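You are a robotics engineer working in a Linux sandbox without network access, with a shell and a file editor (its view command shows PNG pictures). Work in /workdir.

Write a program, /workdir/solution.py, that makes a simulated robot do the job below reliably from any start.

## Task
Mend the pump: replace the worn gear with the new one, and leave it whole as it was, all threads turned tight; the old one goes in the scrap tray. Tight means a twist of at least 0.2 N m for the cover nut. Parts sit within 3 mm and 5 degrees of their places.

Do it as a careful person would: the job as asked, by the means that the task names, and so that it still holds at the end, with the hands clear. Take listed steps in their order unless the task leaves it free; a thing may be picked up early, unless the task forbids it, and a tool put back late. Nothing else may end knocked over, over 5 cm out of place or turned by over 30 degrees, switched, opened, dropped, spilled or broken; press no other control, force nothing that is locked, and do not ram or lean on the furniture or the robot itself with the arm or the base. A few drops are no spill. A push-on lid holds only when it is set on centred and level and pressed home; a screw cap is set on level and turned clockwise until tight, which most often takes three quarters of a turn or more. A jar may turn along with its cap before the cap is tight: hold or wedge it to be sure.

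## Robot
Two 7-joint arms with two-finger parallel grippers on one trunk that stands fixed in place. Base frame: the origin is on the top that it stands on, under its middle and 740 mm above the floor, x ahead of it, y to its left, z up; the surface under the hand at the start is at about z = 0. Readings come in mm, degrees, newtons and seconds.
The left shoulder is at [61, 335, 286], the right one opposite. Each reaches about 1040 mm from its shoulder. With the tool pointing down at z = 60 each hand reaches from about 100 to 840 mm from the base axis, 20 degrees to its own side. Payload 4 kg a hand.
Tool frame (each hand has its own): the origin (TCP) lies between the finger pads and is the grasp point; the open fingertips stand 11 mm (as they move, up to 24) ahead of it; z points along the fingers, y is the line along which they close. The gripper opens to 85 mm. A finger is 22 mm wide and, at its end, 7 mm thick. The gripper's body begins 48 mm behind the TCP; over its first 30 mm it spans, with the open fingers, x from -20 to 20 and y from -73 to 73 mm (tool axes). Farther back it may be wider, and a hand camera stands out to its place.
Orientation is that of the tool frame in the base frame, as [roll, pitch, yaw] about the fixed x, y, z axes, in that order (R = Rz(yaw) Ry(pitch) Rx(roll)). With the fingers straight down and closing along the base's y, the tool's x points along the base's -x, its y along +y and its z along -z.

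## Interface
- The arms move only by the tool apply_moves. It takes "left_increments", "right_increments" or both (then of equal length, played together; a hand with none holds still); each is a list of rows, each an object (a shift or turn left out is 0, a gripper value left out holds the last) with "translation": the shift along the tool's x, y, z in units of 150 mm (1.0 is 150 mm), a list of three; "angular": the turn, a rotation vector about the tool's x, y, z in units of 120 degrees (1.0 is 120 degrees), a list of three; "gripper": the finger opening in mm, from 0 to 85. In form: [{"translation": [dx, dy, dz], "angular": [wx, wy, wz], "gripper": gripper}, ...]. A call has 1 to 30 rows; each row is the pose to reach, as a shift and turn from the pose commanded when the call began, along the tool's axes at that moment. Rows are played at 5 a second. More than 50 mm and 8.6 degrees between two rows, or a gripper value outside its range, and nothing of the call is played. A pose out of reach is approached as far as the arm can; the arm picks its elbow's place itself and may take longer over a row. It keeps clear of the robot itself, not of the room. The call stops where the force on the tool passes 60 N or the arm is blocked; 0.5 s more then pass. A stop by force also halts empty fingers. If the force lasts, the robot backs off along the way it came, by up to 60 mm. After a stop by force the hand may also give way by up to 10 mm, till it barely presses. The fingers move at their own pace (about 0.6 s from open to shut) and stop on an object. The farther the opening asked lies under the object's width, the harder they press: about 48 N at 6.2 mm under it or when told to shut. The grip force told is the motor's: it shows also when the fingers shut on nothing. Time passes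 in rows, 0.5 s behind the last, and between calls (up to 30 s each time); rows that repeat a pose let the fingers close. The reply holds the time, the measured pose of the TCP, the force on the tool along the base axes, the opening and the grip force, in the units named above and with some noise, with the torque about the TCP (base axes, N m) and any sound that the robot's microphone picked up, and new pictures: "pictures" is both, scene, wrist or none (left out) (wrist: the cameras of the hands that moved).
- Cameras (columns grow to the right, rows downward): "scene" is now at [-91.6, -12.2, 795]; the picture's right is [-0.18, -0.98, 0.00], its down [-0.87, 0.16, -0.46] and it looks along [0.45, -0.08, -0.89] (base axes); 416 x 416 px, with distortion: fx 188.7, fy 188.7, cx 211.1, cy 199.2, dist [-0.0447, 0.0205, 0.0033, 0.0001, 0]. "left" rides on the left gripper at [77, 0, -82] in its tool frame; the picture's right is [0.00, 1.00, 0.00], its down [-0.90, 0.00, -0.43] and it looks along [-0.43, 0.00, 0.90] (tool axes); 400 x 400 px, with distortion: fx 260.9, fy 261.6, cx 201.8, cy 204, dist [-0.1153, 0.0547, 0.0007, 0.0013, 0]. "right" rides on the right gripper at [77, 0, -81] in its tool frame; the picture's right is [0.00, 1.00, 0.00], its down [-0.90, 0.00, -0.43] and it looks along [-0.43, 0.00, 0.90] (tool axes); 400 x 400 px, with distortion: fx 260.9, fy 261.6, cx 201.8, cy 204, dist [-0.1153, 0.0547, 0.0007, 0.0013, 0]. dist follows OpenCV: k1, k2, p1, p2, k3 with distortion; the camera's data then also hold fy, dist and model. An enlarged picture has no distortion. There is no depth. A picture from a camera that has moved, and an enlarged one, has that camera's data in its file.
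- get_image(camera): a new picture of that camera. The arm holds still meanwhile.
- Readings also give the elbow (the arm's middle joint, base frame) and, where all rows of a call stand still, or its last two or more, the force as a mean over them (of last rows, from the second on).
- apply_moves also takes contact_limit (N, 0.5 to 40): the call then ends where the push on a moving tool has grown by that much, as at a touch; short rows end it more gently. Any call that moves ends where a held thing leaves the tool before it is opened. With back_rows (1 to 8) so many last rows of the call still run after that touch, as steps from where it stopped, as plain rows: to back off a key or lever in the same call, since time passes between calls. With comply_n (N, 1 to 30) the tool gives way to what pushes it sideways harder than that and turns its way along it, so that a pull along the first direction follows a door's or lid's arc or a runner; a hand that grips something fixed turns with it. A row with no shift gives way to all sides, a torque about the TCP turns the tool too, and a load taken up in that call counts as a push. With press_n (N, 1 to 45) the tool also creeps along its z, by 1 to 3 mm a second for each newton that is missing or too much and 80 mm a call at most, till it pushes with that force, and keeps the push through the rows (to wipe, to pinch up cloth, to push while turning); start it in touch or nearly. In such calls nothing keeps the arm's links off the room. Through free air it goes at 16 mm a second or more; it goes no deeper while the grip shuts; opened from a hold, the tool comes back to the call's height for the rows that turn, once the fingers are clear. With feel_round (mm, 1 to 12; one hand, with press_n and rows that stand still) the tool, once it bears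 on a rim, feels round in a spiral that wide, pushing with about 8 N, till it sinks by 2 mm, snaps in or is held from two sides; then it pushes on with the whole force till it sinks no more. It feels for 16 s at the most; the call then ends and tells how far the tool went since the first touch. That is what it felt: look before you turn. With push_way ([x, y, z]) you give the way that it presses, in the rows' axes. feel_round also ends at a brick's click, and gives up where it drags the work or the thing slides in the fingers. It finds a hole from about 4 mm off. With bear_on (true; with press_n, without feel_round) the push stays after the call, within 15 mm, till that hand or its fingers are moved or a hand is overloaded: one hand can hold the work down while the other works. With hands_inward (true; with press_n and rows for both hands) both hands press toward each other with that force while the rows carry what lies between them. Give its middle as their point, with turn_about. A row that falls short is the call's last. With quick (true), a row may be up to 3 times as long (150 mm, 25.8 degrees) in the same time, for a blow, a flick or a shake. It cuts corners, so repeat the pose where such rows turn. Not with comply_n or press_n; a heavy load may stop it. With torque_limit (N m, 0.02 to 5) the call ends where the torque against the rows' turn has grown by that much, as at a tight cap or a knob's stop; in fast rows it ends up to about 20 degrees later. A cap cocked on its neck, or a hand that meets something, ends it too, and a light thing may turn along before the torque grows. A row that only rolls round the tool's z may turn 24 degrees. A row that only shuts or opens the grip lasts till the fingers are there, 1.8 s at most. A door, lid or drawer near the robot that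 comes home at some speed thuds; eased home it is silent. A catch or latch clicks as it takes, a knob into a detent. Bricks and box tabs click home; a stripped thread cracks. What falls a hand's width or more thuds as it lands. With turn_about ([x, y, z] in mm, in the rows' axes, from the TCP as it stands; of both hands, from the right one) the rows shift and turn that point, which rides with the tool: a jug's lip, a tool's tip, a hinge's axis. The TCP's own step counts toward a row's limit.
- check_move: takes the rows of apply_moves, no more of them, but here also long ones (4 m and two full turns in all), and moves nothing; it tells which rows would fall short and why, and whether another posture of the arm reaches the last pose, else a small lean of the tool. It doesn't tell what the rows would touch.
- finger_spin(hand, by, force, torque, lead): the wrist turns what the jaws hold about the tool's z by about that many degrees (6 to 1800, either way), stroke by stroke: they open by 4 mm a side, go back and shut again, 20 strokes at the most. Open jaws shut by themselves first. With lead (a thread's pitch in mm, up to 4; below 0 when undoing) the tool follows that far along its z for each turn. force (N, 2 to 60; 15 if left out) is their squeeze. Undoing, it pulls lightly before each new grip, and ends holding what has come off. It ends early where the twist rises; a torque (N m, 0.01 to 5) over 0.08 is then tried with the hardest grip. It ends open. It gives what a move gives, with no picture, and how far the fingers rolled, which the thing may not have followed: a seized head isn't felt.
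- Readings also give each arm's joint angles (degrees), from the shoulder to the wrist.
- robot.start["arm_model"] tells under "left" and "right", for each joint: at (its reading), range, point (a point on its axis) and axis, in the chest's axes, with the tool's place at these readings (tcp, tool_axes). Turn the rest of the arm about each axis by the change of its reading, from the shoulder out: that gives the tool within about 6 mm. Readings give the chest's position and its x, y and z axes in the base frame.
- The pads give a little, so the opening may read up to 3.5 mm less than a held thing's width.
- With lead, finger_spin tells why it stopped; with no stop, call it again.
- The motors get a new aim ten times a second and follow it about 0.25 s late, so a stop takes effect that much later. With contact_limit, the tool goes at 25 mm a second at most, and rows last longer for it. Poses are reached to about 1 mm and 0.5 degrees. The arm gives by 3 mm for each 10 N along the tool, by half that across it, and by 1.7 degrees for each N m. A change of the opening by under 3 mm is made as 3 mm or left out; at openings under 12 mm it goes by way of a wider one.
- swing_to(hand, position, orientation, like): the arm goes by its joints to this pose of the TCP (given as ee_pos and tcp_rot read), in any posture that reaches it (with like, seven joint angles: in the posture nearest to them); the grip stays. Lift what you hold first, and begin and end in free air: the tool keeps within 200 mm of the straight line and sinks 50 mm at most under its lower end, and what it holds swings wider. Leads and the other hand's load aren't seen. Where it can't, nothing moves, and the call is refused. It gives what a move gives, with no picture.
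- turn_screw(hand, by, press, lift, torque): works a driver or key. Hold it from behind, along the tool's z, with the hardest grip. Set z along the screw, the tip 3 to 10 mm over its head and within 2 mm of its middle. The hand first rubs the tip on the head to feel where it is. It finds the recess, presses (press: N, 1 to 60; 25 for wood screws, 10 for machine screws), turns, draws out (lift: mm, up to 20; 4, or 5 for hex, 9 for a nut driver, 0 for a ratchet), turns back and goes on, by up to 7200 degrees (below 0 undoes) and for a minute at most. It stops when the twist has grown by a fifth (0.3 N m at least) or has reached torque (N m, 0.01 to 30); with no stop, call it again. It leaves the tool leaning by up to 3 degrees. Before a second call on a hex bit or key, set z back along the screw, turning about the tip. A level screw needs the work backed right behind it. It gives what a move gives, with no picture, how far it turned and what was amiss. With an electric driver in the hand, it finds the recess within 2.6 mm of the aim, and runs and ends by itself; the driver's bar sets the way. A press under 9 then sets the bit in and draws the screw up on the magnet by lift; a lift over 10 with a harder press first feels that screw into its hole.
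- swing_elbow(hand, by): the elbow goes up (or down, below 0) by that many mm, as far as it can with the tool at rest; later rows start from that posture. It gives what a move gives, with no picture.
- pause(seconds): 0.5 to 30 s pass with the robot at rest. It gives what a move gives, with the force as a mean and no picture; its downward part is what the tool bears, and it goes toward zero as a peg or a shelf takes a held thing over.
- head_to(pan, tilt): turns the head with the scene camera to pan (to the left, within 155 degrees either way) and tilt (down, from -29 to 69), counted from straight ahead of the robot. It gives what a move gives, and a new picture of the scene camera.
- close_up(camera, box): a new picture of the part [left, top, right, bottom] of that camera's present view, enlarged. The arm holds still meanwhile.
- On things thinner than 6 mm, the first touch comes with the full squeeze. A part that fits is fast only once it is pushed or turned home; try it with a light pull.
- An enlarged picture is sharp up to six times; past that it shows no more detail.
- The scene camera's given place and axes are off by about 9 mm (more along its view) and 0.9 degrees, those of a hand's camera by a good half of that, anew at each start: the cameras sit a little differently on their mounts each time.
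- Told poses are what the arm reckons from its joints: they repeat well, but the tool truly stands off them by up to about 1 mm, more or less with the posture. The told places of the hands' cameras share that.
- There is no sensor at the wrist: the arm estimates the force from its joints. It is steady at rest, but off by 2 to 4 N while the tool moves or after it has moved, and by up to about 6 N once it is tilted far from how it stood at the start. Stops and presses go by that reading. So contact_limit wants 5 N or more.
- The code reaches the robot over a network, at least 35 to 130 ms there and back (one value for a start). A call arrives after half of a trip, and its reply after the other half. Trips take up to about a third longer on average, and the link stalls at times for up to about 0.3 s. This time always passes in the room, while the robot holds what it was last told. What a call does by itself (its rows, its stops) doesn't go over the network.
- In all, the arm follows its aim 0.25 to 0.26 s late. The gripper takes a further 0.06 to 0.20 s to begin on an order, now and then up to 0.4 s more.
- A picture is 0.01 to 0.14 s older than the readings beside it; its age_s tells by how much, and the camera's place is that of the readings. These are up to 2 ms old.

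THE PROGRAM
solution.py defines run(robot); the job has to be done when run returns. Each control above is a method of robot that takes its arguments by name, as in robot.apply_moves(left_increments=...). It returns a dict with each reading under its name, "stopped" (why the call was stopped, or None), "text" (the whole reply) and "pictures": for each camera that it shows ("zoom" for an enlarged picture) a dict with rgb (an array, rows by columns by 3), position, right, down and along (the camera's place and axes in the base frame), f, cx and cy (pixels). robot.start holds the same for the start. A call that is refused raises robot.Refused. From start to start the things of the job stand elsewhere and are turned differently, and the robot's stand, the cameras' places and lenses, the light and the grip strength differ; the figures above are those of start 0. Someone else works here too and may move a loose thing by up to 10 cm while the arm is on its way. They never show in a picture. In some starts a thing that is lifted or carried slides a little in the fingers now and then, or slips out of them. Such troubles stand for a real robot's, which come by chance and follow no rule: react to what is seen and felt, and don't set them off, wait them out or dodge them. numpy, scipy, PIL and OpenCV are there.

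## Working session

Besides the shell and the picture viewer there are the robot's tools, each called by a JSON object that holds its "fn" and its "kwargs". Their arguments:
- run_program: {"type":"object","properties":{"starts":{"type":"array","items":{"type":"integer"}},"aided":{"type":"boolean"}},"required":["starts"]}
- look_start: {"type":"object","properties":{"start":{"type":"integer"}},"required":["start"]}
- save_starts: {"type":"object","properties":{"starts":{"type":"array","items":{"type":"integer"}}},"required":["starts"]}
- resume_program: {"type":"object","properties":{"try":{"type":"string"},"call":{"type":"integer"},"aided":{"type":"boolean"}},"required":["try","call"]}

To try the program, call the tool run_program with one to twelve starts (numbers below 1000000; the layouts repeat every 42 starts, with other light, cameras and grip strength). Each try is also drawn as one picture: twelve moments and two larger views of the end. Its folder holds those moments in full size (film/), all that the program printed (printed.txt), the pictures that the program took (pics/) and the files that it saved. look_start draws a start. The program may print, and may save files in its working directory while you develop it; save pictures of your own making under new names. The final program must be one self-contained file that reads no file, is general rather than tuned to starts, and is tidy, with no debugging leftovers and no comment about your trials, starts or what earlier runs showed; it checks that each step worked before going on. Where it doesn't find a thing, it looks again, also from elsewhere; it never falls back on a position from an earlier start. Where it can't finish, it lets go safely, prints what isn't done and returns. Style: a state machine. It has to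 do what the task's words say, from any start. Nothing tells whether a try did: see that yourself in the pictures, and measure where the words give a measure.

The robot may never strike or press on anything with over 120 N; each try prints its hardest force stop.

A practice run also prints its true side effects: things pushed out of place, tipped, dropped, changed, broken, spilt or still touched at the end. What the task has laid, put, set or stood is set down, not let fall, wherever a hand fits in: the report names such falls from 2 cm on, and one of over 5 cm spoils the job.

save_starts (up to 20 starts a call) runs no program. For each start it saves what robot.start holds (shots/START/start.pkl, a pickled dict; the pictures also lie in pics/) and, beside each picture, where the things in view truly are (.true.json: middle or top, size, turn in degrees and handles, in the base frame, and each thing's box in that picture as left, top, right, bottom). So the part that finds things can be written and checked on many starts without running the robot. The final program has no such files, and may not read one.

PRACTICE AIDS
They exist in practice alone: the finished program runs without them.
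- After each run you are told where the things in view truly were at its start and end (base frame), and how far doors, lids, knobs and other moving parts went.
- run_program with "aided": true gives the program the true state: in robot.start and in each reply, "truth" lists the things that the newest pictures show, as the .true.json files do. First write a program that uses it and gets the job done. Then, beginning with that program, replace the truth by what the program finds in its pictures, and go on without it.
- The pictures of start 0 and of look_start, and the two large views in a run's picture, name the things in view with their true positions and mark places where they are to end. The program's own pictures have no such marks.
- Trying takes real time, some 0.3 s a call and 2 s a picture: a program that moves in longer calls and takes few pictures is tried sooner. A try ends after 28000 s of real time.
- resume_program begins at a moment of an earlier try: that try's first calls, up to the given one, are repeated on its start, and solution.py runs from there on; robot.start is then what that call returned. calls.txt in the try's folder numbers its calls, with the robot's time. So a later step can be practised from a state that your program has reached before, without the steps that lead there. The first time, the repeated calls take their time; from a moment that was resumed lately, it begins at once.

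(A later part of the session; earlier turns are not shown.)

```bash
cd /workdir; for s in 2 3 4 5 6 7 22 39 41 30 27 43; do echo == $s; grep -E "calibrate|Setback|finger_spin|measure|cpu|mended" runs/019_start$s/log.txt | cut -c1-200; done
```

```text
== 2
[  33]   calibrate right [ 1.4  1.1 -3.4] [-0.13, -0.54, 0.17] pump [212.3  89.9   0. ] y-89.9 t0.0
[  51]   measure new gear [286.2 272.5  15. ] True [14, 16] 0.88 [280.1 279.9  -0. ] y-15.4 t0.0 err [-0.9 -0.1 -0.5] dyaw -0.4 ttilt 0
[ 327]   measure scrap tray [ 205.8 -256.9   15. ] True [36, 38] 0.95 [ 202.4 -249.8   -0. ] y90.0 t0.0 err [-0.6  0.2 -0. ] dyaw 0.0 ttilt 0
[ 398] Setback while putting the cover nuts on: the fingers shut at 0 mm, not at 26 mm.
[ 408]   measure cover nut [312.1 -26.7  15. ] True [65, 67] 0.83 [312.8 -24.3   0. ] y0.0 t0.0 err [-0.2  0.7 -0.5] dyaw -2.0 ttilt 0
[ 520]     apply_moves ['torque_limit'] ['stopped in row 6 (right hand): the torque grew by the amount asked; the commanded pose is now the measured one']
[ 532]     finger_spin ['hand', 'by', 'force', 'torque', 'lead'] ['fingers rolled: 1.0', 'strokes: 2', 'stopped: the twist at the wrist rose to the torque asked for']
[ 543]     finger_spin ['hand', 'by', 'force', 'torque', 'lead'] ['fingers rolled: 1.0', 'strokes: 2', 'stopped: the twist at the wrist rose to the torque asked for']
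[ 551]   measure cover nut [213.8 127.1  15. ] True [78, 80] 0.97 [211.9 136.   58.5] y-90.0 t2.2 err [-0.6  0.  -1. ] dyaw -4.0 ttilt 0
[ 660]     apply_moves ['torque_limit'] ['stopped in row 4 (right hand): the torque grew by the amount asked; the commanded pose is now the measured one']
[ 677]     finger_spin ['hand', 'by', 'force', 'torque', 'lead'] ['fingers rolled: 78.0', 'strokes: 2', 'stopped: the twist at the wrist rose to the torque asked for']
[ 689]     finger_spin ['hand', 'by', 'force', 'torque', 'lead'] ['fingers rolled: 1.0', 'strokes: 2', 'stopped: the twist at the wrist rose to the torque asked for']
[ 696]   measure cover nut [213.6  36.3  15. ] True [91, 93] 0.94 [212.6  44.2  59.2] y-90.0 t1.2 err [-0.6  0.1 -0.3] dyaw -2.0 ttilt 0
[ 702] The pump is mended.
[ 702] cpu 32 s, 97 pictures
== 3
[  32]   calibrate right [-1.3 -2.  12.3] [0.17, -0.01, -0.02] pump [213.9  89.    0. ] y-90.0 t0.0
[  49]   measure new gear [304.6 246.8  15. ] True [14, 16] 0.91 [312.4 236.8   0. ] y-21.6 t0.0 err [ 1.4 -1.2 -0.5] dyaw -0.6 ttilt 0
[ 317]   measure scrap tray [ 209.6 -250.3   15. ] True [36, 38] 0.99 [ 201.8 -251.6   -0. ] y89.9 t0.0 err [-1.2 -1.6 -0. ] dyaw -0.1 ttilt 0
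[ 485]     apply_moves ['torque_limit'] ['stopped in row 5 (right hand): the torque grew by the amount asked; the commanded pose is now the measured one']
[ 497]     finger_spin ['hand', 'by', 'force', 'torque', 'lead'] ['fingers rolled: 1.0', 'strokes: 2', 'stopped: the twist at the wrist rose to the torque asked for']
[ 509]     finger_spin ['hand', 'by', 'force', 'torque', 'lead'] ['fingers rolled: 1.0', 'strokes: 2', 'stopped: the twist at the wrist rose to the torque asked for']
[ 517]   measure cover nut [216.4 127.1  15. ] True [71, 73] 0.91 [214.6 134.9  59.5] y-90.0 t1.4 err [ 1.3 -1.2 -0. ] dyaw 1.0 ttilt 0
[ 622]     apply_moves ['torque_limit'] ['stopped in row 4 (right hand): the torque grew by the amount asked; the commanded pose is now the measured one']
[ 636]     finger_spin ['hand', 'by', 'force', 'torque', 'lead'] ['fingers rolled: 41.0', 'strokes: 2', 'stopped: the twist at the wrist rose to the torque asked for']
[ 650]     finger_spin ['hand', 'by', 'force', 'torque', 'lead'] ['fingers rolled: 41.0', 'strokes: 2', 'stopped: the twist at the wrist rose to the torque asked for']
[ 659]   measure cover nut [219.1  37.6  15. ] True [84, 86] 0.91 [214.3  43.   59.8] y-90.0 t1.5 err [ 1.  -1.   0.3] dyaw 1.0 ttilt 0
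[ 664] The pump is mended.
[ 664] cpu 30 s, 90 pictures
== 4
[  31]   calibrate right [ 0.3 -2.8 -0.2] [-0.35, 0.08, -0.96] pump [213.  -9.   0.] y-89.5 t0.0
[  48]   measure new gear [270.  290.7  15. ] True [14, 16] 0.87 [266.  284.5   0. ] y14.1 t0.0 err [-1.   0.5 -0.5] dyaw 0.1 ttilt 0
[ 306]   measure scrap tray [ 199.  -344.8   15. ] True [36, 38] 0.87 [ 203.4 -350.1   -0. ] y90.6 t0.0 err [ 0.4 -0.1 -0. ] dyaw 0.6 ttilt 0
[ 480]     apply_moves ['torque_limit'] ['stopped in row 6 (right hand): the torque grew by the amount asked; the commanded pose is now the measured one']
[ 492]     finger_spin ['hand', 'by', 'force', 'torque', 'lead'] ['fingers rolled: 1.0', 'strokes: 2', 'stopped: the twist at the wrist rose to the torque asked for']
[ 503]     finger_spin ['hand', 'by', 'force', 'torque', 'lead'] ['fingers rolled: 1.0', 'strokes: 2', 'stopped: the twist at the wrist rose to the torque asked for']
[ 510]   measure cover nut [214.9  26.6  15. ] True [71, 73] 0.89 [213.2  36.3  60. ] y-89.6 t1.4 err [-0.1  0.3  0.5] dyaw -1.6 ttilt 0
[ 624]     apply_moves ['torque_limit'] ['stopped in row 6 (right hand): the torque grew by the amount asked; the commanded pose is now the measured one']
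[ 636]     finger_spin ['hand', 'by', 'force', 'torque', 'lead'] ['fingers rolled: 1.0', 'strokes: 2', 'stopped: the twist at the wrist rose to the torque asked for']
[ 648]     finger_spin ['hand', 'by', 'force', 'torque', 'lead'] ['fingers rolled: 1.0', 'strokes: 2', 'stopped: the twist at the wrist rose to the torque asked for']
[ 656]   measure cover nut [217.6 -62.7  15. ] True [84, 86] 0.86 [213.4 -55.7  59.4] y-89.6 t1.2 err [ 0.1  0.3 -0.1] dyaw 2.4 ttilt 0
[ 662] The pump is mended.
[ 662] cpu 29 s, 90 pictures
== 5
[  30]   calibrate right [ 2.4 -4.5  6.3] [0.1, -0.94, 1.5] pump [510.1 -88.    0. ] y-1.6 t0.0
[  46]   measure new gear [ 107.7 -213.9   15. ] True [16, 18] 0.57 [  96.9 -199.4   -0. ] y112.9 t0.0 err [ 0.9  0.6 -0.5] dyaw -2.1 ttilt 0
[  62] Setback while undoing the cover nuts: the nut is not seen on its stud.
[  70]   measure cover nut [460.6 -81.9  15. ] False [23, 25] 0.33 [463.8 -88.9  60. ] y-1.6 t0.0 err [-0.2 -1.9  0.5] dyaw -1.6 ttilt 0
[  84]   measure cover nut [ 527.9 -103.3   15. ] True [29, 31] 0.75 [465.8 -87.3  58.3] y-1.6 t1.0 err [ 1.9 -0.1 -1.2] dyaw -1.6 ttilt 0
[ 374]   measure scrap tray [ 855.3 -100.1   15. ] True [51, 53] 1.00 [850.5 -99.1  -0. ] y-1.6 t0.0 err [ 0.5 -2.1 -0. ] dyaw -1.6 ttilt 0
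[ 569]     apply_moves ['torque_limit'] ['stopped in row 6 (right hand): the torque grew by the amount asked; the commanded pose is now the measured one']
[ 581]     finger_spin ['hand', 'by', 'force', 'torque', 'lead'] ['fingers rolled: 1.0', 'strokes: 2', 'stopped: the twist at the wrist rose to the torque asked for']
[ 593]     finger_spin ['hand', 'by', 'force', 'torque', 'lead'] ['fingers rolled: 1.0', 'strokes: 2', 'stopped: the twist at the wrist rose to the torque asked for']
[ 601]   measure cover nut [461.7 -93.6  15. ] True [94, 96] 0.93 [466.3 -86.7  57.5] y-1.7 t0.6 err [ 2.4  0.1 -2. ] dyaw 6.3 ttilt 0
[ 619]     apply_moves ['press_n', 'feel_round', 'push_way'] ['the right tool went since the first touch: [-0.3, 2.6, -10.0]', 'stopped in row 2 (right hand): it sank and bears again, or is held from 
[ 722]     apply_moves ['torque_limit'] ['stopped in row 6 (right hand): the torque grew by the amount asked; the commanded pose is now the measured one']
[ 733]     finger_spin ['hand', 'by', 'force', 'torque', 'lead'] ['fingers rolled: 1.0', 'strokes: 2', 'stopped: the twist at the wrist rose to the torque asked for']
[ 745]     finger_spin ['hand', 'by', 'force', 'torque', 'lead'] ['fingers rolled: 1.0', 'strokes: 2', 'stopped: the twist at the wrist rose to the torque asked for']
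[ 752]   measure cover nut [553.1 -91.5  15. ] True [107, 109] 0.95 [558.5 -88.5  58.5] y-1.7 t1.1 err [ 2.7 -1.7 -1. ] dyaw -5.7 ttilt 0
[ 752] Setback while tightening the cover nuts: the nut got tight before it was down on the cover.
[ 760] Setback while putting the cover nuts on: the cover nut is no longer where it was.
[ 769]   measure cover nut [551.6 -86.7  15. ] True [114, 116] 0.90 [556.3 -89.5  59.1] y0.0 t0.6 err [ 0.3 -2.6 -0.4] dyaw -4.0 ttilt 0
[ 779] Setback while putting the cover nuts on: the cover nut does not come off.
[ 792]   measure cover nut [553.  -86.6  15. ] True [121, 123] 0.90 [556.6 -89.5  59.3] y0.0 t0.8 err [ 0.6 -2.7 -0.2] dyaw -5.0 ttilt 0
[ 805]     apply_moves ['torque_limit'] ['stopped in row 1 (right hand): the torque grew by the amount asked; the commanded pose is now the measured one']
[ 816]     finger_spin ['hand', 'by', 'force', 'torque', 'lead'] ['fingers rolled: 1.0', 'strokes: 2', 'stopped: the twist at the wrist rose to the torque asked for']
[ 833]     finger_spin ['hand', 'by', 'force', 'torque', 'lead'] ['fingers rolled: 90.0', 'strokes: 3']
[ 838]     apply_moves ['torque_limit'] ['stopped in row 2 (right hand): the torque grew by the amount asked; the commanded pose is now the measured one']
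[ 853]     finger_spin ['hand', 'by', 'force', 'torque', 'lead'] ['fingers rolled: 43.0', 'strokes: 2', 'stopped: the twist at the wrist rose to the torque asked for']
[ 867]     finger_spin ['hand', 'by', 'force', 'torque', 'lead'] ['fingers rolled: 42.0', 'strokes: 2', 'stopped: the twist at the wrist rose to the torque asked for']
[ 875]   measure cover nut [557.9 -93.9  15. ] True [128, 130] 0.97 [557.7 -86.9  56.7] y-1.7 t1.8 err [ 1.9  0.4 -2.8] dyaw -2.7 ttilt 0
[ 875] Setback while tightening the cover nuts: the nut got tight before it was down on the cover.
[ 875] cpu 45 s, 131 pictures
== 6
[  32]   calibrate right [-0.   0.3  2.7] [-0.4, 0.29, -0.31] pump [212.8  89.8   0. ] y-89.8 t0.0
[  52]   measure new gear [338.1 246.3  15. ] True [14, 16] 0.84 [324.9 247.5   0. ] y-22.5 t0.0 err [-0.1 -0.5 -0.5] dyaw 0.5 ttilt 0
[ 328]   measure scrap tray [ 206.2 -257.4   15. ] True [36, 38] 0.86 [ 202.6 -249.9   -0. ] y90.2 t0.0 err [-0.4  0.1 -0. ] dyaw 0.2 ttilt 0
[ 500]     apply_moves ['torque_limit'] ['stopped in row 6 (right hand): the torque grew by the amount asked; the commanded pose is now the measured one']
[ 512]     finger_spin ['hand', 'by', 'force', 'torque', 'lead'] ['fingers rolled: 1.0', 'strokes: 2', 'stopped: the twist at the wrist rose to the torque asked for']
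[ 524]     finger_spin ['hand', 'by', 'force', 'torque', 'lead'] ['fingers rolled: 1.0', 'strokes: 2', 'stopped: the twist at the wrist rose to the torque asked for']
[ 532]   measure cover nut [210.7 126.8  15. ] True [71, 73] 0.89 [213.1 135.2  59.9] y-89.8 t1.1 err [-0.1 -0.8  0.4] dyaw -0.8 ttilt 0
[ 640]     apply_moves ['torque_limit'] ['stopped in row 6 (right hand): the torque grew by the amount asked; the commanded pose is now the measured one']
[ 651]     finger_spin ['hand', 'by', 'force', 'torque', 'lead'] ['fingers rolled: 1.0', 'strokes: 2', 'stopped: the twist at the wrist rose to the torque asked for']
[ 663]     finger_spin ['hand', 'by', 'force', 'torque', 'lead'] ['fingers rolled: 1.0', 'strokes: 2', 'stopped: the twist at the wrist rose to the torque asked for']
[ 670]   measure cover nut [213.6  36.   15. ] True [84, 86] 0.86 [214.4  43.8  60. ] y-179.9 t3.2 err [ 0.7 -0.4  0.5] dyaw -1.9 ttilt 0
[ 676] The pump is mended.
[ 676] cpu 29 s, 90 pictures
== 7
[  28]   calibrate right [0.7 0.5 0.9] [-0.51, -0.2, 0.47] pump [509.8 -87.1   0. ] y-0.3 t0.0
[  43]   measure new gear [ 234.8 -212.2   15. ] True [16, 18] 0.90 [ 248.8 -205.6    0. ] y5.1 t0.0 err [ 0.8  0.4 -0.5] dyaw 0.1 ttilt 0
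[ 307]   measure scrap tray [854.9 -95.6  15. ] True [38, 40] 0.94 [850.2 -97.1   0. ] y-0.3 t0.0 err [ 0.2 -0.1  0. ] dyaw -0.3 ttilt 0
[ 383]     apply_moves ['press_n', 'feel_round', 'push_way'] ['the right tool went since the first touch: [-0.1, -0.6, -23.1]', 'stopped in row 2 (right hand): it sank and bears again, or is held from
[ 496]     apply_moves ['torque_limit'] ['stopped in row 5 (right hand): the torque grew by the amount asked; the commanded pose is now the measured one']
[ 507]     finger_spin ['hand', 'by', 'force', 'torque', 'lead'] ['fingers rolled: 1.0', 'strokes: 2', 'stopped: the twist at the wrist rose to the torque asked for']
[ 518]     finger_spin ['hand', 'by', 'force', 'torque', 'lead'] ['fingers rolled: 1.0', 'strokes: 2', 'stopped: the twist at the wrist rose to the torque asked for']
[ 526]   measure cover nut [460.8 -93.2  15. ] True [81, 83] 0.94 [464.4 -86.4  59.5] y-0.3 t0.9 err [0.4 0.3 0. ] dyaw -4.3 ttilt 0
[ 637]     apply_moves ['torque_limit'] ['stopped in row 6 (right hand): the torque grew by the amount asked; the commanded pose is now the measured one']
[ 648]     finger_spin ['hand', 'by', 'force', 'torque', 'lead'] ['fingers rolled: 1.0', 'strokes: 2', 'stopped: the twist at the wrist rose to the torque asked for']
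[ 660]     finger_spin ['hand', 'by', 'force', 'torque', 'lead'] ['fingers rolled: 1.0', 'strokes: 2', 'stopped: the twist at the wrist rose to the torque asked for']
[ 667]   measure cover nut [552.4 -90.2  15. ] True [94, 96] 0.89 [556.4 -87.3  59.9] y-0.3 t0.2 err [ 0.4 -0.3  0.4] dyaw 0.7 ttilt 0
[ 673] The pump is mended.
[ 673] cpu 34 s, 100 pictures
== 22
[  31]   calibrate left [-1.3 -0.9 -4.9] [-0.05, 0.3, -0.34] pump [ 212.9 -110.2    0. ] y-89.6 t0.0
[  47]   measure new gear [ 47.1 219.8  15. ] True [14, 16] 0.90 [ 61.4 222.3   0. ] y4.0 t0.0 err [ 0.4 -0.7 -0.5] dyaw -0.0 ttilt 0
[ 340]   measure scrap tray [ 203.8 -456.1   15. ] True [36, 38] 1.00 [ 202.6 -450.7   -0. ] y90.5 t0.0 err [-0.4 -0.7 -0. ] dyaw 0.5 ttilt 0
[ 528]     apply_moves ['torque_limit'] ['stopped in row 5 (left hand): the torque grew by the amount asked; the commanded pose is now the measured one']
[ 543]     finger_spin ['hand', 'by', 'force', 'torque', 'lead'] ['fingers rolled: 65.0', 'strokes: 2', 'stopped: the twist at the wrist rose to the torque asked for']
[ 551]     finger_spin ['hand', 'by', 'force', 'torque', 'lead'] ['fingers rolled: 90.0', 'strokes: 2']
[ 558]     apply_moves ['torque_limit'] ['stopped in row 2 (left hand): the torque grew by the amount asked; the commanded pose is now the measured one']
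[ 575]     finger_spin ['hand', 'by', 'force', 'torque', 'lead'] ['fingers rolled: 79.0', 'strokes: 2', 'stopped: the twist at the wrist rose to the torque asked for']
[ 586]     finger_spin ['hand', 'by', 'force', 'torque', 'lead'] ['fingers rolled: 1.0', 'strokes: 2', 'stopped: the twist at the wrist rose to the torque asked for']
[ 594]   measure cover nut [206.2 -70.1  15. ] False [79, 81] 0.46 [213.1 -63.5  60. ] y-89.6 t0.0 err [0.1 0.5 0.5] dyaw -5.6 ttilt 0
[ 609]   measure cover nut [228.9 -71.4  15. ] True [85, 87] 0.85 [213.5 -63.7  59.2] y-89.6 t1.3 err [ 0.6 -0.  -0.3] dyaw -5.6 ttilt 0
[ 722]     apply_moves ['torque_limit'] ['stopped in row 5 (left hand): the torque grew by the amount asked; the commanded pose is now the measured one']
[ 738]     finger_spin ['hand', 'by', 'force', 'torque', 'lead'] ['fingers rolled: 59.0', 'strokes: 2', 'stopped: the twist at the wrist rose to the torque asked for']
[ 749]     finger_spin ['hand', 'by', 'force', 'torque', 'lead'] ['fingers rolled: 1.0', 'strokes: 2', 'stopped: the twist at the wrist rose to the torque asked for']
[ 757]   measure cover nut [ 207.1 -153.5   15. ] True [98, 100] 0.92 [ 212.8 -155.7   58.7] y-89.6 t1.0 err [-0.1  0.1 -0.8] dyaw -2.6 ttilt 0
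[ 763] The pump is mended.
[ 763] cpu 36 s, 104 pictures
== 39
[  31]   calibrate right [ 1.3  1.8 -7.6] [-0.27, -0.76, 0.7] pump [508.1 -86.9   0. ] y-0.5 t0.0
[  45]   measure new gear [  63.9 -193.9   15. ] True [16, 18] 0.88 [  77.1 -212.1    0. ] y0.7 t0.0 err [ 0.1 -0.1 -0.5] dyaw -0.3 ttilt 0
[ 316]   measure scrap tray [851.8 -96.7  15. ] True [38, 40] 0.90 [848.  -96.5  -0. ] y-0.5 t0.0 err [-2.   0.5 -0. ] dyaw -0.5 ttilt 0
[ 394]     apply_moves ['press_n', 'feel_round', 'push_way'] ['the right tool went since the first touch: [-1.0, -0.5, -23.6]', 'stopped in row 2 (right hand): it sank and bears again, or is held from
[ 506]     apply_moves ['torque_limit'] ['stopped in row 6 (right hand): the torque grew by the amount asked; the commanded pose is now the measured one']
[ 517]     finger_spin ['hand', 'by', 'force', 'torque', 'lead'] ['fingers rolled: 1.0', 'strokes: 2', 'stopped: the twist at the wrist rose to the torque asked for']
[ 529]     finger_spin ['hand', 'by', 'force', 'torque', 'lead'] ['fingers rolled: 1.0', 'strokes: 2', 'stopped: the twist at the wrist rose to the torque asked for']
[ 536]   measure cover nut [461.9 -93.5  15. ] True [81, 83] 0.90 [463.3 -86.4  59.9] y-0.4 t1.1 err [-0.7  0.4  0.4] dyaw -4.4 ttilt 0
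[ 650]     apply_moves ['torque_limit'] ['stopped in row 6 (right hand): the torque grew by the amount asked; the commanded pose is now the measured one']
[ 661]     finger_spin ['hand', 'by', 'force', 'torque', 'lead'] ['fingers rolled: 1.0', 'strokes: 2', 'stopped: the twist at the wrist rose to the torque asked for']
[ 673]     finger_spin ['hand', 'by', 'force', 'torque', 'lead'] ['fingers rolled: 1.0', 'strokes: 2', 'stopped: the twist at the wrist rose to the torque asked for']
[ 681]   measure cover nut [552.6 -93.5  15. ] True [94, 96] 0.90 [555.5 -87.8  57.7] y0.0 t1.3 err [-0.2 -0.8 -1.8] dyaw 1.0 ttilt 0
[ 686] The pump is mended.
[ 686] cpu 32 s, 100 pictures
== 41
[  35]   calibrate right [1.  1.6 5.5] [0.03, -0.09, -0.26] pump [262.8 139.6   0. ] y-89.7 t0.0
[  53]   measure new gear [196.  269.2  15. ] True [14, 16] 0.90 [201.3 262.2  29.8] y-61.9 t123.1 err [-0.8 -0.9  2. ] dyaw -0.9 ttilt 123
[ 327]   measure scrap tray [ 257.3 -206.9   15. ] True [36, 38] 0.90 [ 252.6 -200.4    0. ] y90.3 t0.0 err [-0.4 -0.4  0. ] dyaw 0.3 ttilt 0
[ 374]   measure new gear [291.6 293.8  15. ] True [54, 56] 0.82 [287.5 272.5  20.1] y170.1 t90.0 err [-0.8 -0.3  3.1] dyaw 0.1 ttilt 90
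[ 412]   measure new gear [219.8 289.7  15. ] True [65, 67] 0.86 [209.  278.8   4.7] y20.2 t43.5 err [-0.4 -0.8  1.3] dyaw 2.2 ttilt 43
[ 588]     apply_moves ['torque_limit'] ['stopped in row 6 (right hand): the torque grew by the amount asked; the commanded pose is now the measured one']
[ 599]     finger_spin ['hand', 'by', 'force', 'torque', 'lead'] ['fingers rolled: 1.0', 'strokes: 2', 'stopped: the twist at the wrist rose to the torque asked for']
[ 611]     finger_spin ['hand', 'by', 'force', 'torque', 'lead'] ['fingers rolled: 1.0', 'strokes: 2', 'stopped: the twist at the wrist rose to the torque asked for']
[ 619]   measure cover nut [259.7 178.1  15. ] True [101, 103] 0.95 [263.2 185.7  59.1] y-89.8 t0.6 err [ 0.2 -0.1 -0.4] dyaw 2.2 ttilt 0
[ 725]     apply_moves ['torque_limit'] ['stopped in row 5 (right hand): the torque grew by the amount asked; the commanded pose is now the measured one']
[ 737]     finger_spin ['hand', 'by', 'force', 'torque', 'lead'] ['fingers rolled: 1.0', 'strokes: 2', 'stopped: the twist at the wrist rose to the torque asked for']
[ 748]     finger_spin ['hand', 'by', 'force', 'torque', 'lead'] ['fingers rolled: 1.0', 'strokes: 2', 'stopped: the twist at the wrist rose to the torque asked for']
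[ 755]   measure cover nut [266.8  88.   15. ] True [114, 116] 0.95 [263.4  94.1  59.1] y-89.9 t0.5 err [ 0.3  0.1 -0.4] dyaw -4.9 ttilt 0
[ 760] The pump is mended.
[ 760] cpu 54 s, 120 pictures
== 30
[  30]   calibrate left [-1.3  6.7 -5.1] [-0.05, 0.4, -0.17] pump [ 212.6 -110.5    0. ] y-89.9 t0.0
[  44]   measure new gear [102.8 118.1  15. ] True [14, 16] 0.90 [118.8 125.4   0. ] y0.3 t0.0 err [ 0.8 -0.6 -0.5] dyaw 0.3 ttilt 0
[ 319]   measure scrap tray [ 203.8 -452.9   15. ] True [36, 38] 0.91 [ 202.2 -450.6   -0. ] y90.0 t0.0 err [-0.8 -0.6 -0. ] dyaw 0.0 ttilt 0
[ 506]     apply_moves ['torque_limit'] ['stopped in row 5 (left hand): the torque grew by the amount asked; the commanded pose is now the measured one']
[ 517]     finger_spin ['hand', 'by', 'force', 'torque', 'lead'] ['fingers rolled: 1.0', 'strokes: 2', 'stopped: the twist at the wrist rose to the torque asked for']
[ 529]     finger_spin ['hand', 'by', 'force', 'torque', 'lead'] ['fingers rolled: 1.0', 'strokes: 2', 'stopped: the twist at the wrist rose to the torque asked for']
[ 537]   measure cover nut [207.8 -65.7  15. ] True [79, 81] 0.96 [213.6 -64.1  59. ] y-89.9 t1.7 err [ 0.3  0.1 -0.6] dyaw 6.1 ttilt 0
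[ 647]     apply_moves ['torque_limit'] ['stopped in row 6 (left hand): the torque grew by the amount asked; the commanded pose is now the measured one']
[ 658]     finger_spin ['hand', 'by', 'force', 'torque', 'lead'] ['fingers rolled: 1.0', 'strokes: 2', 'stopped: the twist at the wrist rose to the torque asked for']
[ 666]     finger_spin ['hand', 'by', 'force', 'torque', 'lead'] ['fingers rolled: 90.0', 'strokes: 2']
[ 672]     apply_moves ['torque_limit'] ['stopped in row 2 (left hand): the torque grew by the amount asked; the commanded pose is now the measured one']
[ 680]     finger_spin ['hand', 'by', 'force', 'torque', 'lead'] ['fingers rolled: 90.0', 'strokes: 2']
[ 686]     apply_moves ['torque_limit'] ['stopped in row 4 (left hand): the torque grew by the amount asked; the commanded pose is now the measured one']
[ 698]     finger_spin ['hand', 'by', 'force', 'torque', 'lead'] ['fingers rolled: 12.0', 'strokes: 2', 'stopped: the twist at the wrist rose to the torque asked for']
[ 710]     finger_spin ['hand', 'by', 'force', 'torque', 'lead'] ['fingers rolled: 2.0', 'strokes: 2', 'stopped: the twist at the wrist rose to the torque asked for']
[ 717]   measure cover nut [ 208.2 -156.2   15. ] True [92, 94] 0.96 [ 213.8 -156.2   58.5] y-89.9 t1.5 err [ 0.6  0.1 -1. ] dyaw 5.1 ttilt 0
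[ 722] The pump is mended.
[ 722] cpu 33 s, 98 pictures
== 27
[  31]   calibrate right [-1.5  1.2  5.8] [-0.19, -0.02, -0.15] pump [212.6 -60.8   0. ] y-90.1 t0.0
[  46]   measure new gear [238.8 195.7  15. ] True [14, 16] 0.85 [227.6 202.1   0. ] y-4.4 t0.0 err [-0.4 -1.9 -0.5] dyaw -0.4 ttilt 0
[ 326]   measure scrap tray [ 203.7 -408.6   15. ] True [36, 38] 0.94 [ 202.1 -400.6    0. ] y89.9 t0.0 err [-0.9 -0.6  0. ] dyaw -0.1 ttilt 0
[ 498]     apply_moves ['torque_limit'] ['stopped in row 5 (right hand): the torque grew by the amount asked; the commanded pose is now the measured one']
[ 510]     finger_spin ['hand', 'by', 'force', 'torque', 'lead'] ['fingers rolled: 1.0', 'strokes: 2', 'stopped: the twist at the wrist rose to the torque asked for']
[ 522]     finger_spin ['hand', 'by', 'force', 'torque', 'lead'] ['fingers rolled: 1.0', 'strokes: 2', 'stopped: the twist at the wrist rose to the torque asked for']
[ 530]   measure cover nut [216.  -21.5  15. ] True [71, 73] 0.86 [213.7 -14.6  59.7] y-90.0 t1.6 err [ 0.3 -0.5  0.2] dyaw -5.0 ttilt 0
[ 636]     apply_moves ['torque_limit'] ['stopped in row 6 (right hand): the torque grew by the amount asked; the commanded pose is now the measured one']
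[ 648]     finger_spin ['hand', 'by', 'force', 'torque', 'lead'] ['fingers rolled: 1.0', 'strokes: 2', 'stopped: the twist at the wrist rose to the torque asked for']
[ 660]     finger_spin ['hand', 'by', 'force', 'torque', 'lead'] ['fingers rolled: 1.0', 'strokes: 2', 'stopped: the twist at the wrist rose to the torque asked for']
[ 669]   measure cover nut [ 186.6 -112.2   15. ] True [84, 86] 0.89 [ 212.9 -106.3   59.3] y-90.1 t2.0 err [-0.4 -0.6 -0.2] dyaw -1.1 ttilt 0
[ 675] The pump is mended.
[ 675] cpu 30 s, 90 pictures
== 43
[  30]   calibrate right [ -0.    6.1 -13.3] [0.23, -0.25, -0.04] pump [510.1 -87.9   0. ] y-0.2 t0.0
[  43]   measure new gear [ 197.1 -148.8   15. ] True [16, 18] 0.85 [ 208.7 -155.5   29.1] y-57.9 t123.2 err [ 1.2 -0.5  1.3] dyaw -10.9 ttilt 123
[ 316]   measure scrap tray [ 851.6 -100.1   15. ] True [38, 40] 0.89 [849.2 -98.5   0. ] y-0.2 t0.0 err [-0.8 -1.5  0. ] dyaw -0.2 ttilt 0
[ 372]   measure new gear [ 359.6 -101.7   15. ] True [56, 58] 0.86 [ 358.8 -116.2    4.5] y107.5 t43.9 err [ 0.5 -1.4  1. ] dyaw 0.5 ttilt 43
[ 526]     apply_moves ['torque_limit'] ['stopped in row 6 (right hand): the torque grew by the amount asked; the commanded pose is now the measured one']
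[ 542]     finger_spin ['hand', 'by', 'force', 'torque', 'lead'] ['fingers rolled: 59.0', 'strokes: 2', 'stopped: the twist at the wrist rose to the torque asked for']
[ 553]     finger_spin ['hand', 'by', 'force', 'torque', 'lead'] ['fingers rolled: 1.0', 'strokes: 2', 'stopped: the twist at the wrist rose to the torque asked for']
[ 561]   measure cover nut [457.7 -92.3  15. ] True [84, 86] 0.95 [463.6 -88.2  58.2] y-0.3 t0.9 err [-0.3 -1.3 -1.3] dyaw -6.3 ttilt 0
[ 672]     apply_moves ['torque_limit'] ['stopped in row 6 (right hand): the torque grew by the amount asked; the commanded pose is now the measured one']
[ 684]     finger_spin ['hand', 'by', 'force', 'torque', 'lead'] ['fingers rolled: 1.0', 'strokes: 2', 'stopped: the twist at the wrist rose to the torque asked for']
[ 696]     finger_spin ['hand', 'by', 'force', 'torque', 'lead'] ['fingers rolled: 1.0', 'strokes: 2', 'stopped: the twist at the wrist rose to the torque asked for']
[ 704]   measure cover nut [554.7 -94.2  15. ] True [97, 99] 0.94 [555.9 -88.8  58.3] y-0.3 t1.9 err [ 0.3 -1.9 -1.2] dyaw -2.3 ttilt 0
[ 709] The pump is mended.
[ 709] cpu 39 s, 103 pictures
```

```bash
cd /workdir; cat src/c_view.py src/e_arm.py
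```

```text
# ---------------------------------------------------------------------------
# Pictures
# ---------------------------------------------------------------------------

def told_pose(picture):
    """The camera's pose as the robot tells it: x right, y down, z along the view."""
    pose = shift(*picture["position"])
    axes = np.stack([picture["right"], picture["down"], picture["along"]], 1)
    pose[:3, :3] = Rotation.from_matrix(axes).as_matrix()
    return pose


class Lens:
    def __init__(self, picture):
        self.focal = np.array([picture["f"], picture.get("fy", picture["f"])], float)
        self.centre = np.array([picture["cx"], picture["cy"]], float)
        self.dist = np.array(picture.get("dist", np.zeros(5)), float)
        self.size = np.array(picture["rgb"].shape[1::-1])

    def project(self, points):
        """Pixels of points given in the camera's frame."""
        depth = np.maximum(points[..., 2], 1.0)
        x, y = points[..., 0] / depth, points[..., 1] / depth
        if self.dist.any():
            k1, k2, p1, p2, k3 = self.dist
            r2 = np.minimum(x * x + y * y, 4.0)
            gain = 1 + r2 * (k1 + r2 * (k2 + r2 * k3))
            x, y = (x * gain + 2 * p1 * x * y + p2 * (r2 + 2 * x * x),
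                    y * gain + 2 * p2 * x * y + p1 * (r2 + 2 * y * y))
        return np.stack([x, y], -1) * self.focal + self.centre

    def ray(self, pixels):
        ways = np.ones((*pixels.shape[:-1], 3))
        ways[..., :2] = (pixels - self.centre) / self.focal
        for _ in range(8):
            ways[..., :2] += (pixels - self.project(ways * 100)) / self.focal
        return ways / np.linalg.norm(ways, axis=-1, keepdims=True)

    def shows(self, pixels, margin=2):
        return ((pixels >= margin) & (pixels <= self.size - 1 - margin)).all(-1)


def sample(image, pixels):
    """The image's values at these pixels; 0 outside."""
    flat = np.asarray(pixels, np.float32).reshape(-1, 2)
    count, width = len(flat), 1024
    grid = np.r_[flat, np.zeros((-count % width or width, 2), np.float32)].reshape(-1, width, 2)
    values = cv2.remap(image, grid, None, cv2.INTER_LINEAR, borderMode=cv2.BORDER_CONSTANT)
    values = values.reshape(grid.size // 2, *image.shape[2:])[:count]
    return values.reshape(pixels.shape[:-1] + image.shape[2:])


def ramp(values, low, high):
    return np.clip((values - low) / (high - low), 0, 1).astype(np.float32)


def log_colours(rgb, blur):
    """Brightness, green over blue, and red over green; the last two do not change in a shadow."""
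    logs = np.log(cv2.GaussianBlur(rgb.astype(np.float32), (0, 0), blur) + 8)
    red, green, blue = np.moveaxis(logs, 2, 0)
    return np.dstack([(red + green + blue) / 3, green - blue, red - green])


def table_colour_in(rgb):
    """The commonest light colour of a picture of the table."""
    colours = log_colours(rgb[::2, ::2], 1.0).reshape(-1, 3)
    return np.median(colours[colours[:, 0] >= np.median(colours[:, 0])], 0)


class View:
    """A picture with its camera's pose, which may be off by the doubt. Colours count from the table's."""

    def __init__(self, picture, told, correction, doubt, table_colour, hand=()):
        self.rgb, self.lens, self.doubt = picture["rgb"], Lens(picture), doubt
        self.told, self.table_colour, self.hand = told, table_colour, list(hand)
        self.correct(correction)
        self.smooth = cv2.GaussianBlur(self.rgb.astype(np.float32), (0, 0), 0.8)
        self.level = cv2.GaussianBlur(self.smooth.mean(2), (0, 0), 6) + 30
        self.light, self.ochre, self.red = cv2.split(log_colours(self.rgb, 1.0) - np.float32(table_colour))

    def correct(self, correction):
        self.pose = self.told @ correction
        self.into_camera = inverse(self.pose)
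        self.eye = spot(self.pose)

    def project(self, points):
        return self.lens.project(place(self.into_camera, points))

    def ray(self, pixels):
        return self.lens.ray(np.asarray(pixels, float)) @ self.pose[:3, :3].T

    def on_level(self, pixels, z):
        ways = self.ray(pixels)
        return self.eye + ways * (z - self.eye[2]) / np.minimum(ways[..., 2:], -1e-3)

    def pixels_per_mm(self, point):
        return self.lens.focal[0] / max(place(self.into_camera, point)[2], 1.0)

    def silhouette(self, solids):
        mask = np.zeros(self.light.shape, np.uint8)
        for solid in solids:
            pixels = np.clip(self.project(solid.corners), -2000, 2000)
            hull = cv2.convexHull(np.round(pixels * 16).astype(np.int32))
            cv2.fillConvexPoly(mask, hull, 1, shift=4)
        return mask

    def sees(self, points, solids):
        """Which points are in the picture and not behind the hand or these solids."""
        seen = self.lens.shows(self.project(points), 4)
        for solid in [*self.hand, *solids]:
            seen &= ~solid.hides(points, self.eye, skin=-self.doubt)
        return seen

    def edge_field(self, blur):
        """Each pixel's edge strength, as a vector at twice the angle of the edge's normal."""
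        gx, gy = (cv2.Sobel(self.smooth, cv2.CV_32F, *order) / 8 for order in ((1, 0), (0, 1)))
        xx, yy, xy = (gx * gx).mean(2), (gy * gy).mean(2), (gx * gy).mean(2)
        strength = 1 - np.exp(-np.maximum(np.sqrt(xx + yy) / self.level - 0.006, 0) / 0.025)
        strength *= (1 - self.silhouette(self.hand)) / (xx + yy + 1e-6)
        return cv2.GaussianBlur(np.dstack([(xx - yy) * strength, 2 * xy * strength]), (0, 0), blur)

    def crossings(self, points, tangents):
        """For edge points: their pixels, and the direction across each edge."""
        pixels = self.project(points)
        along = self.project(points + 0.5 * tangents) - pixels
        along /= np.linalg.norm(along, axis=-1, keepdims=True) + 1e-9
        return pixels, along[..., ::-1] * [-1, 1]

    def contrast(self, pixels, across, step=1.0):
        """How much the colour changes across an edge at these pixels."""
        change = sample(self.smooth, pixels + step * across) - sample(self.smooth, pixels - step * across)
        grey = change.mean(-1, keepdims=True)
        size = np.sqrt((grey ** 2).sum(-1) + 1.5 * ((change - grey) ** 2).sum(-1))
        return size / np.maximum(sample(self.level, pixels), 30) * self.lens.shows(pixels)

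    def nearest_edges(self, pixels, across, reach):
        """The offset to the likeliest edge across each pixel, and its strength from 0 to 1."""
        offsets = np.arange(-np.ceil(reach) - 1, np.ceil(reach) + 1.1, 0.5)
        line = pixels[:, None] + across[:, None] * offsets[:, None]
        along = across[:, None, ::-1] * [1.0, -1.0]
        profile = sum(self.contrast(line + k * along, across[:, None]) for k in (-1.5, 0, 1.5)) / 3
        middle, before, after = profile[:, 1:-1], profile[:, :-2], profile[:, 2:]
        strength = 1 - np.exp(-np.maximum(middle - 0.015, 0) / 0.08)
        peaks = (middle >= before) & (middle > after)
        merit = peaks * strength * (1 + middle) * np.exp(-0.5 * (offsets[1:-1] / (0.6 * reach)) ** 2)
        best = (np.arange(len(pixels)), merit.argmax(1))
        bend = before[best] - 2 * middle[best] + after[best]
        fine = 0.25 * (before[best] - after[best]) / np.minimum(bend, -1e-6)
        return offsets[1:-1][best[1]] + fine.clip(-0.5, 0.5), strength[best] * peaks[best]


def fit_edges(shape, views, pose_for, start, spread, reaches, others=()):
    """Adjusts numbers till the shape's edges lie on edges of the pictures.

    pose_for(numbers, view) gives the shape's pose; spread is how far each number may be
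    expected to lie from its start; reaches is how far edges are sought, in mm, round by round.
    Returns the numbers and the share of the visible edges that was found.
    """
    start, spread = np.array(start, float), np.array(spread, float)
    numbers, share = start.copy(), 0.0
    for reach in reaches:
        slopes, misses, weights, found = [], [], [], []
        for view in views:
            pose = pose_for(numbers, view)
            points, tangents = shape.seen_edges(pose, view.eye, [*view.hand, *others])
            pixels, across = view.crossings(place(pose, points), tangents @ pose[:3, :3].T)
            inside = view.lens.shows(pixels, 4)
            if inside.sum() < 8:
                continue
            points, pixels, across = points[inside], pixels[inside], across[inside]
            reach_px = max(2.0, reach * view.pixels_per_mm(place(pose, points).mean(0)))
            miss, strength = view.nearest_edges(pixels, across, reach_px)
            slope = [((view.project(place(pose_for(numbers + 0.01 * step, view), points)) - pixels)
                      * across).sum(1) / 0.01 for step in np.eye(len(numbers))]
            slopes.append(np.stack(slope, 1) / reach_px)
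            misses.append(miss / reach_px)
            weights.append(strength)
            found.append(ramp(strength, 0.1, 0.4) * (np.abs(miss) < 0.6 * reach_px))
        if not slopes:
            return numbers, 0.0
        slopes, misses, weights = np.concatenate(slopes), np.concatenate(misses), np.concatenate(weights)
        step = np.zeros(len(numbers))
        for width in (1.0, 0.5, 0.25, 0.25):
            trust = weights / (1 + ((misses - slopes @ step) / width) ** 2) ** 2
            step = np.linalg.solve((slopes.T * trust) @ slopes + np.diag(spread ** -2.0),
                                   (slopes.T * trust) @ misses + (start - numbers) / spread ** 2)
        numbers += step
        share = float(np.concatenate(found).mean())
    return numbers, share


def nudge(numbers):
    """The pose for three shifts and three turns."""
    return shift(*numbers[:3]) @ turn(*numbers[3:6])


# ---------------------------------------------------------------------------
# The robot
# ---------------------------------------------------------------------------

FINGERS_DOWN = turn(x=180)
UPPER_ARM, FOREARM = 421.0, 314.0
WRIST_SPAN = (252.0, 722.0)
MOST_TWIST, MOST_WRIST_BEND = 160.0, 110.0
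ROW_STEP, ROW_TURN, ROW_ROLL, MOST_ROWS = 36.0, 7.5, 23.5, 30
TRAVEL_HEIGHTS = (0.0, 160.0, 220.0, 300.0, 390.0)


class Setback(Exception):
    """A step did not come out as it should."""


class Link:
    """Passes calls to the robot and keeps its newest readings."""

    def __init__(self, robot):
        self.robot, self.start, self.readings = robot, robot.start, dict(robot.start)

    def call(self, name, **arguments):
        try:
            reply = getattr(self.robot, name)(**arguments)
        except self.robot.Refused as refusal:
            raise Setback(f"{name} was refused: {refusal}") from refusal
        self.readings.update(reply)
        return reply


def between(start, goal, share):
    pose = start @ turn(*(share * turn_of(inverse(start) @ goal)))
    pose[:3, 3] += share * (spot(goal) - spot(start))
    return pose


def rows_between(start, goal, step=ROW_STEP):
    return max(norm(spot(goal) - spot(start)) / step, norm(turn_of(inverse(start) @ goal)) / ROW_TURN)


def line(start, goal, step=ROW_STEP):
    count = int(np.ceil(rows_between(start, goal, step) - 1e-6))
    return [between(start, goal, (k + 1) / count) for k in range(count)]


def raised(pose, height):
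    return shift(z=max(0.0, height - pose[2, 3])) @ pose


def lean_of(pose):
    return 180.0 - tilt_of(pose)


class Arm:
    """One arm: where it can go, how it gets there, and what it holds."""

    def __init__(self, link, side):
        self.link, self.side = link, side
        self.outward = 1.0 if side == "left" else -1.0
        first, second = link.start["arm_model"][side]["point"][:2]
        self.shoulder = np.add([*first[:2], second[2]], link.start["chest position"])
        self.aim = self.pose
        self.held, self.hold, self.held_width = None, np.eye(4), 0.0

    def reading(self, name):
        return self.link.readings[f"{self.side}_{name}"]

    @property
    def pose(self):
        pose = shift(*self.reading("ee_pos"))
        pose[:3, :3] = Rotation.from_euler("xyz", self.reading("tcp_rot"), degrees=True).as_matrix()
        return pose

    @property
    def gap(self):
        return float(self.reading("finger_gap"))

    def polar(self, pose):
        """The wrist's radius and azimuth, the TCP's height, the hand's twist and its two leans."""
        out = place(pose, [0, 0, -WRIST_BEHIND_TOOL]) - self.shoulder
        seen_along = turn(z=-bearing(out)) @ pose
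        lean = turn_onto(-UP, seen_along[:3, 2])
        twist = yaw_of(inverse(lean) @ seen_along)
        return np.array([norm(out[:2]), bearing(out), pose[2, 3], twist, *turn_of(lean)[:2]])

    def from_polar(self, radius, azimuth, height, twist, lean_x=0.0, lean_y=0.0):
        pose = (shift(*self.shoulder) @ turn(z=azimuth) @ shift(radius) @ turn(lean_x, lean_y)
                @ turn(z=twist) @ FINGERS_DOWN @ shift(z=WRIST_BEHIND_TOOL))
        pose[2, 3] = height
        return pose

    def twist(self):
        """The present twist, counted the way that the last joint is wound."""
        wound = -self.outward * self.reading("joint angles")[6]
        return wound + wrap(self.polar(self.aim)[3] - wound)

    def in_reach(self, pose):
        out = place(pose, [0, 0, -WRIST_BEHIND_TOOL]) - self.shoulder
        span = norm(out)
        if not WRIST_SPAN[0] < span < WRIST_SPAN[1]:
            return False
        droop = np.degrees(np.arccos((span ** 2 + FOREARM ** 2 - UPPER_ARM ** 2) / (2 * span * FOREARM)))
        forearm = (turn(z=bearing(out)) @ turn(y=angle_between(out, UP) + droop))[:3, 2]
        return angle_between(forearm, pose[:3, 2]) < MOST_WRIST_BEND and abs(self.polar(pose)[3]) < MOST_TWIST

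    def effort(self, pose):
        """A measure of how long the way to a pose is and how awkward the pose."""
        radius, _, _, twist, _, _ = self.polar(pose)
        stretch = max(0.0, 290 - radius, radius - 660)
        return (0.1 * norm(spot(pose) - spot(self.aim)) + 0.2 * abs(twist - self.twist())
                + 0.5 * max(0.0, abs(twist) - 110) + 0.3 * stretch + lean_of(pose))

    def is_clear(self, pose, gap, obstacles, margin, load=()):
        solids = [solid.moved(pose) for solid in [*hand_shape(round(gap)).solids, *load]]
        return all(solid.low[2] > margin and all(solid.clears(other, margin) for other in obstacles)
                   for solid in solids)

    def arc(self, start, goal):
        """Poses from start to goal that go round the shoulder."""
        first, last = self.polar(start), self.polar(goal)
        first[3] = self.twist()

        def poses(count):
            return [self.from_polar(*values) for values in np.linspace(first, last, count + 1)]

        rough = poses(8)
        return poses(int(np.ceil(8 * max(map(rows_between, rough, rough[1:])) + 1e-6)))[1:]

    def route(self, goal, gap, obstacles):
        """The lowest clear way to the goal, or None."""
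        load = self.held.kind.body.solids_at(self.hold) if self.held else ()
        gap = self.gap if self.held else max(gap, self.gap)
        for height in TRAVEL_HEIGHTS:
            start, end = raised(self.aim, height), raised(goal, height)
            poses = self.arc(start, end) + line(end, goal)
            if all(self.is_clear(pose, gap, obstacles, 8.0, load) for pose in poses[::-1]):
                return line(self.aim, start) + poses
        return None

    def rows(self, poses, gap=None):
        rows, last = [], np.zeros(3)
        for pose in poses:
            step = inverse(self.aim) @ pose
            short = turn_of(step)
            long = short * (1 - 360 / max(norm(short), 1e-9))
            last = min((short, long), key=lambda way: norm(way - last))
            rows.append({"translation": (spot(step) / 150).tolist(), "angular": (last / 120).tolist()})
            if gap is not None:
                rows[-1]["gripper"] = float(gap)
        return {f"{self.side}_increments": rows}

    def can_follow(self, poses):
        few = poses[::-int(np.ceil(len(poses) / MOST_ROWS))][::-1]
        return f"{self.side} hand would fall short" not in self.link.call("check_move", **self.rows(few))

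    def play(self, poses, gap=None, **limits):
        """Plays poses as rows; tells why they were cut short, or None."""
        for first in range(0, len(poses), MOST_ROWS):
            some = poses[first:first + MOST_ROWS]
            reply = self.link.call("apply_moves", **self.rows(some, gap), **limits)
            why = reply["stopped"] or ("out of reach" if "out of reach" in reply["text"] else None)
            self.aim = self.pose if why or "press_n" in limits else some[-1]
            self.mind_load(why)
            if why:
                return why
        return None

    def mind_load(self, why):
        part = self.held
        if part:
            part.pose = self.pose @ self.hold
            if self.gap < self.held_width - 5 or "left the tool" in (why or ""):
                self.held, part.sure = None, False
                raise Setback(f"the {part.kind.name} left the fingers")

    def travel(self, poses, gap=None):
        """Moves through free air."""
        why = self.play(poses or [self.aim], gap)
        if why:
            raise Setback(f"the {self.side} arm fell short: {why}")
        far_off = norm(spot(self.pose) - spot(self.aim)) > 3
        self.aim = between(self.aim, self.pose, 1.0 if far_off else 0.3)

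    def slide(self, goal, gap=None):
        self.travel(line(self.aim, goal), gap)

    def feel_to(self, goal, force):
        """Goes straight toward the goal till it touches; tells how far it stayed short."""
        start = self.aim
        way = spot(goal) - spot(start)
        why = self.play(line(start, goal, 6.0), contact_limit=force)
        share = (spot(self.pose) - spot(start)) @ way / max(way @ way, 1e-6)
        if why and "row's line" in why:
            self.aim = between(start, goal, share)
        return (1 - share) * norm(way)

    def rolled(self, angle, rise=0.0):
        """Poses that turn the hand about its own axis, anticlockwise from above, while it rises."""
        count = max(1, int(np.ceil(abs(angle) / ROW_ROLL)))
        return [self.aim @ shift(z=-rise * k / count) @ turn(z=-angle * k / count) for k in range(1, count + 1)]

    def set_gap(self, gap):
        self.play([self.aim], gap)

    def grip(self, width):
        self.set_gap(0)
        if not width - 4.5 < self.gap < width + 3:
            raise Setback(f"the fingers shut at {self.gap:.0f} mm, not at {width:.0f} mm")

    def take_hold(self, part, width):
        self.grip(width)
        self.held, self.hold, self.held_width = part, inverse(self.pose) @ part.pose, width

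    def let_go(self, gap):
        self.held = None
        self.set_gap(gap)


class Camera:
    """The scene camera, or the one on an arm's hand."""

    def __init__(self, link, arm=None):
        self.link, self.arm = link, arm
        self.name = arm.side if arm else "scene"
        self.correction, self.colours = np.eye(4), []
        if arm:
            self.mount = inverse(arm.pose) @ told_pose(link.start["pictures"][arm.side])
            self.calibrated = False

    def view_of(self, picture):
        told, fingers = told_pose(picture), []
        if self.arm:
            told[:3, 3] = place(self.arm.pose, spot(self.mount))
            fingers = hand_shape(round(self.arm.gap)).solids_at(self.arm.pose)[:FINGER_SOLIDS]
        return View(picture, told, self.correction, 3.0 if self.arm else 25.0, np.median(self.colours, 0), fingers)

    def shoot(self):
        picture = self.link.call("get_image", camera=self.name)["pictures"][self.name]
        self.colours.append(table_colour_in(picture["rgb"]))
        return self.view_of(picture)

    def close_up(self, view, point, radius):
        """An enlarged picture round a point of the present view."""
        size = view.lens.size.min()
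        half = int(np.clip(radius * view.pixels_per_mm(point), size / 12, size / 2))
        left, top = np.clip(view.project(point) - half, 0, size - 2 * half).astype(int).tolist()
        reply = self.link.call("close_up", camera=self.name, box=[left, top, left + 2 * half, top + 2 * half])
        return self.view_of(reply["pictures"]["zoom"])
```

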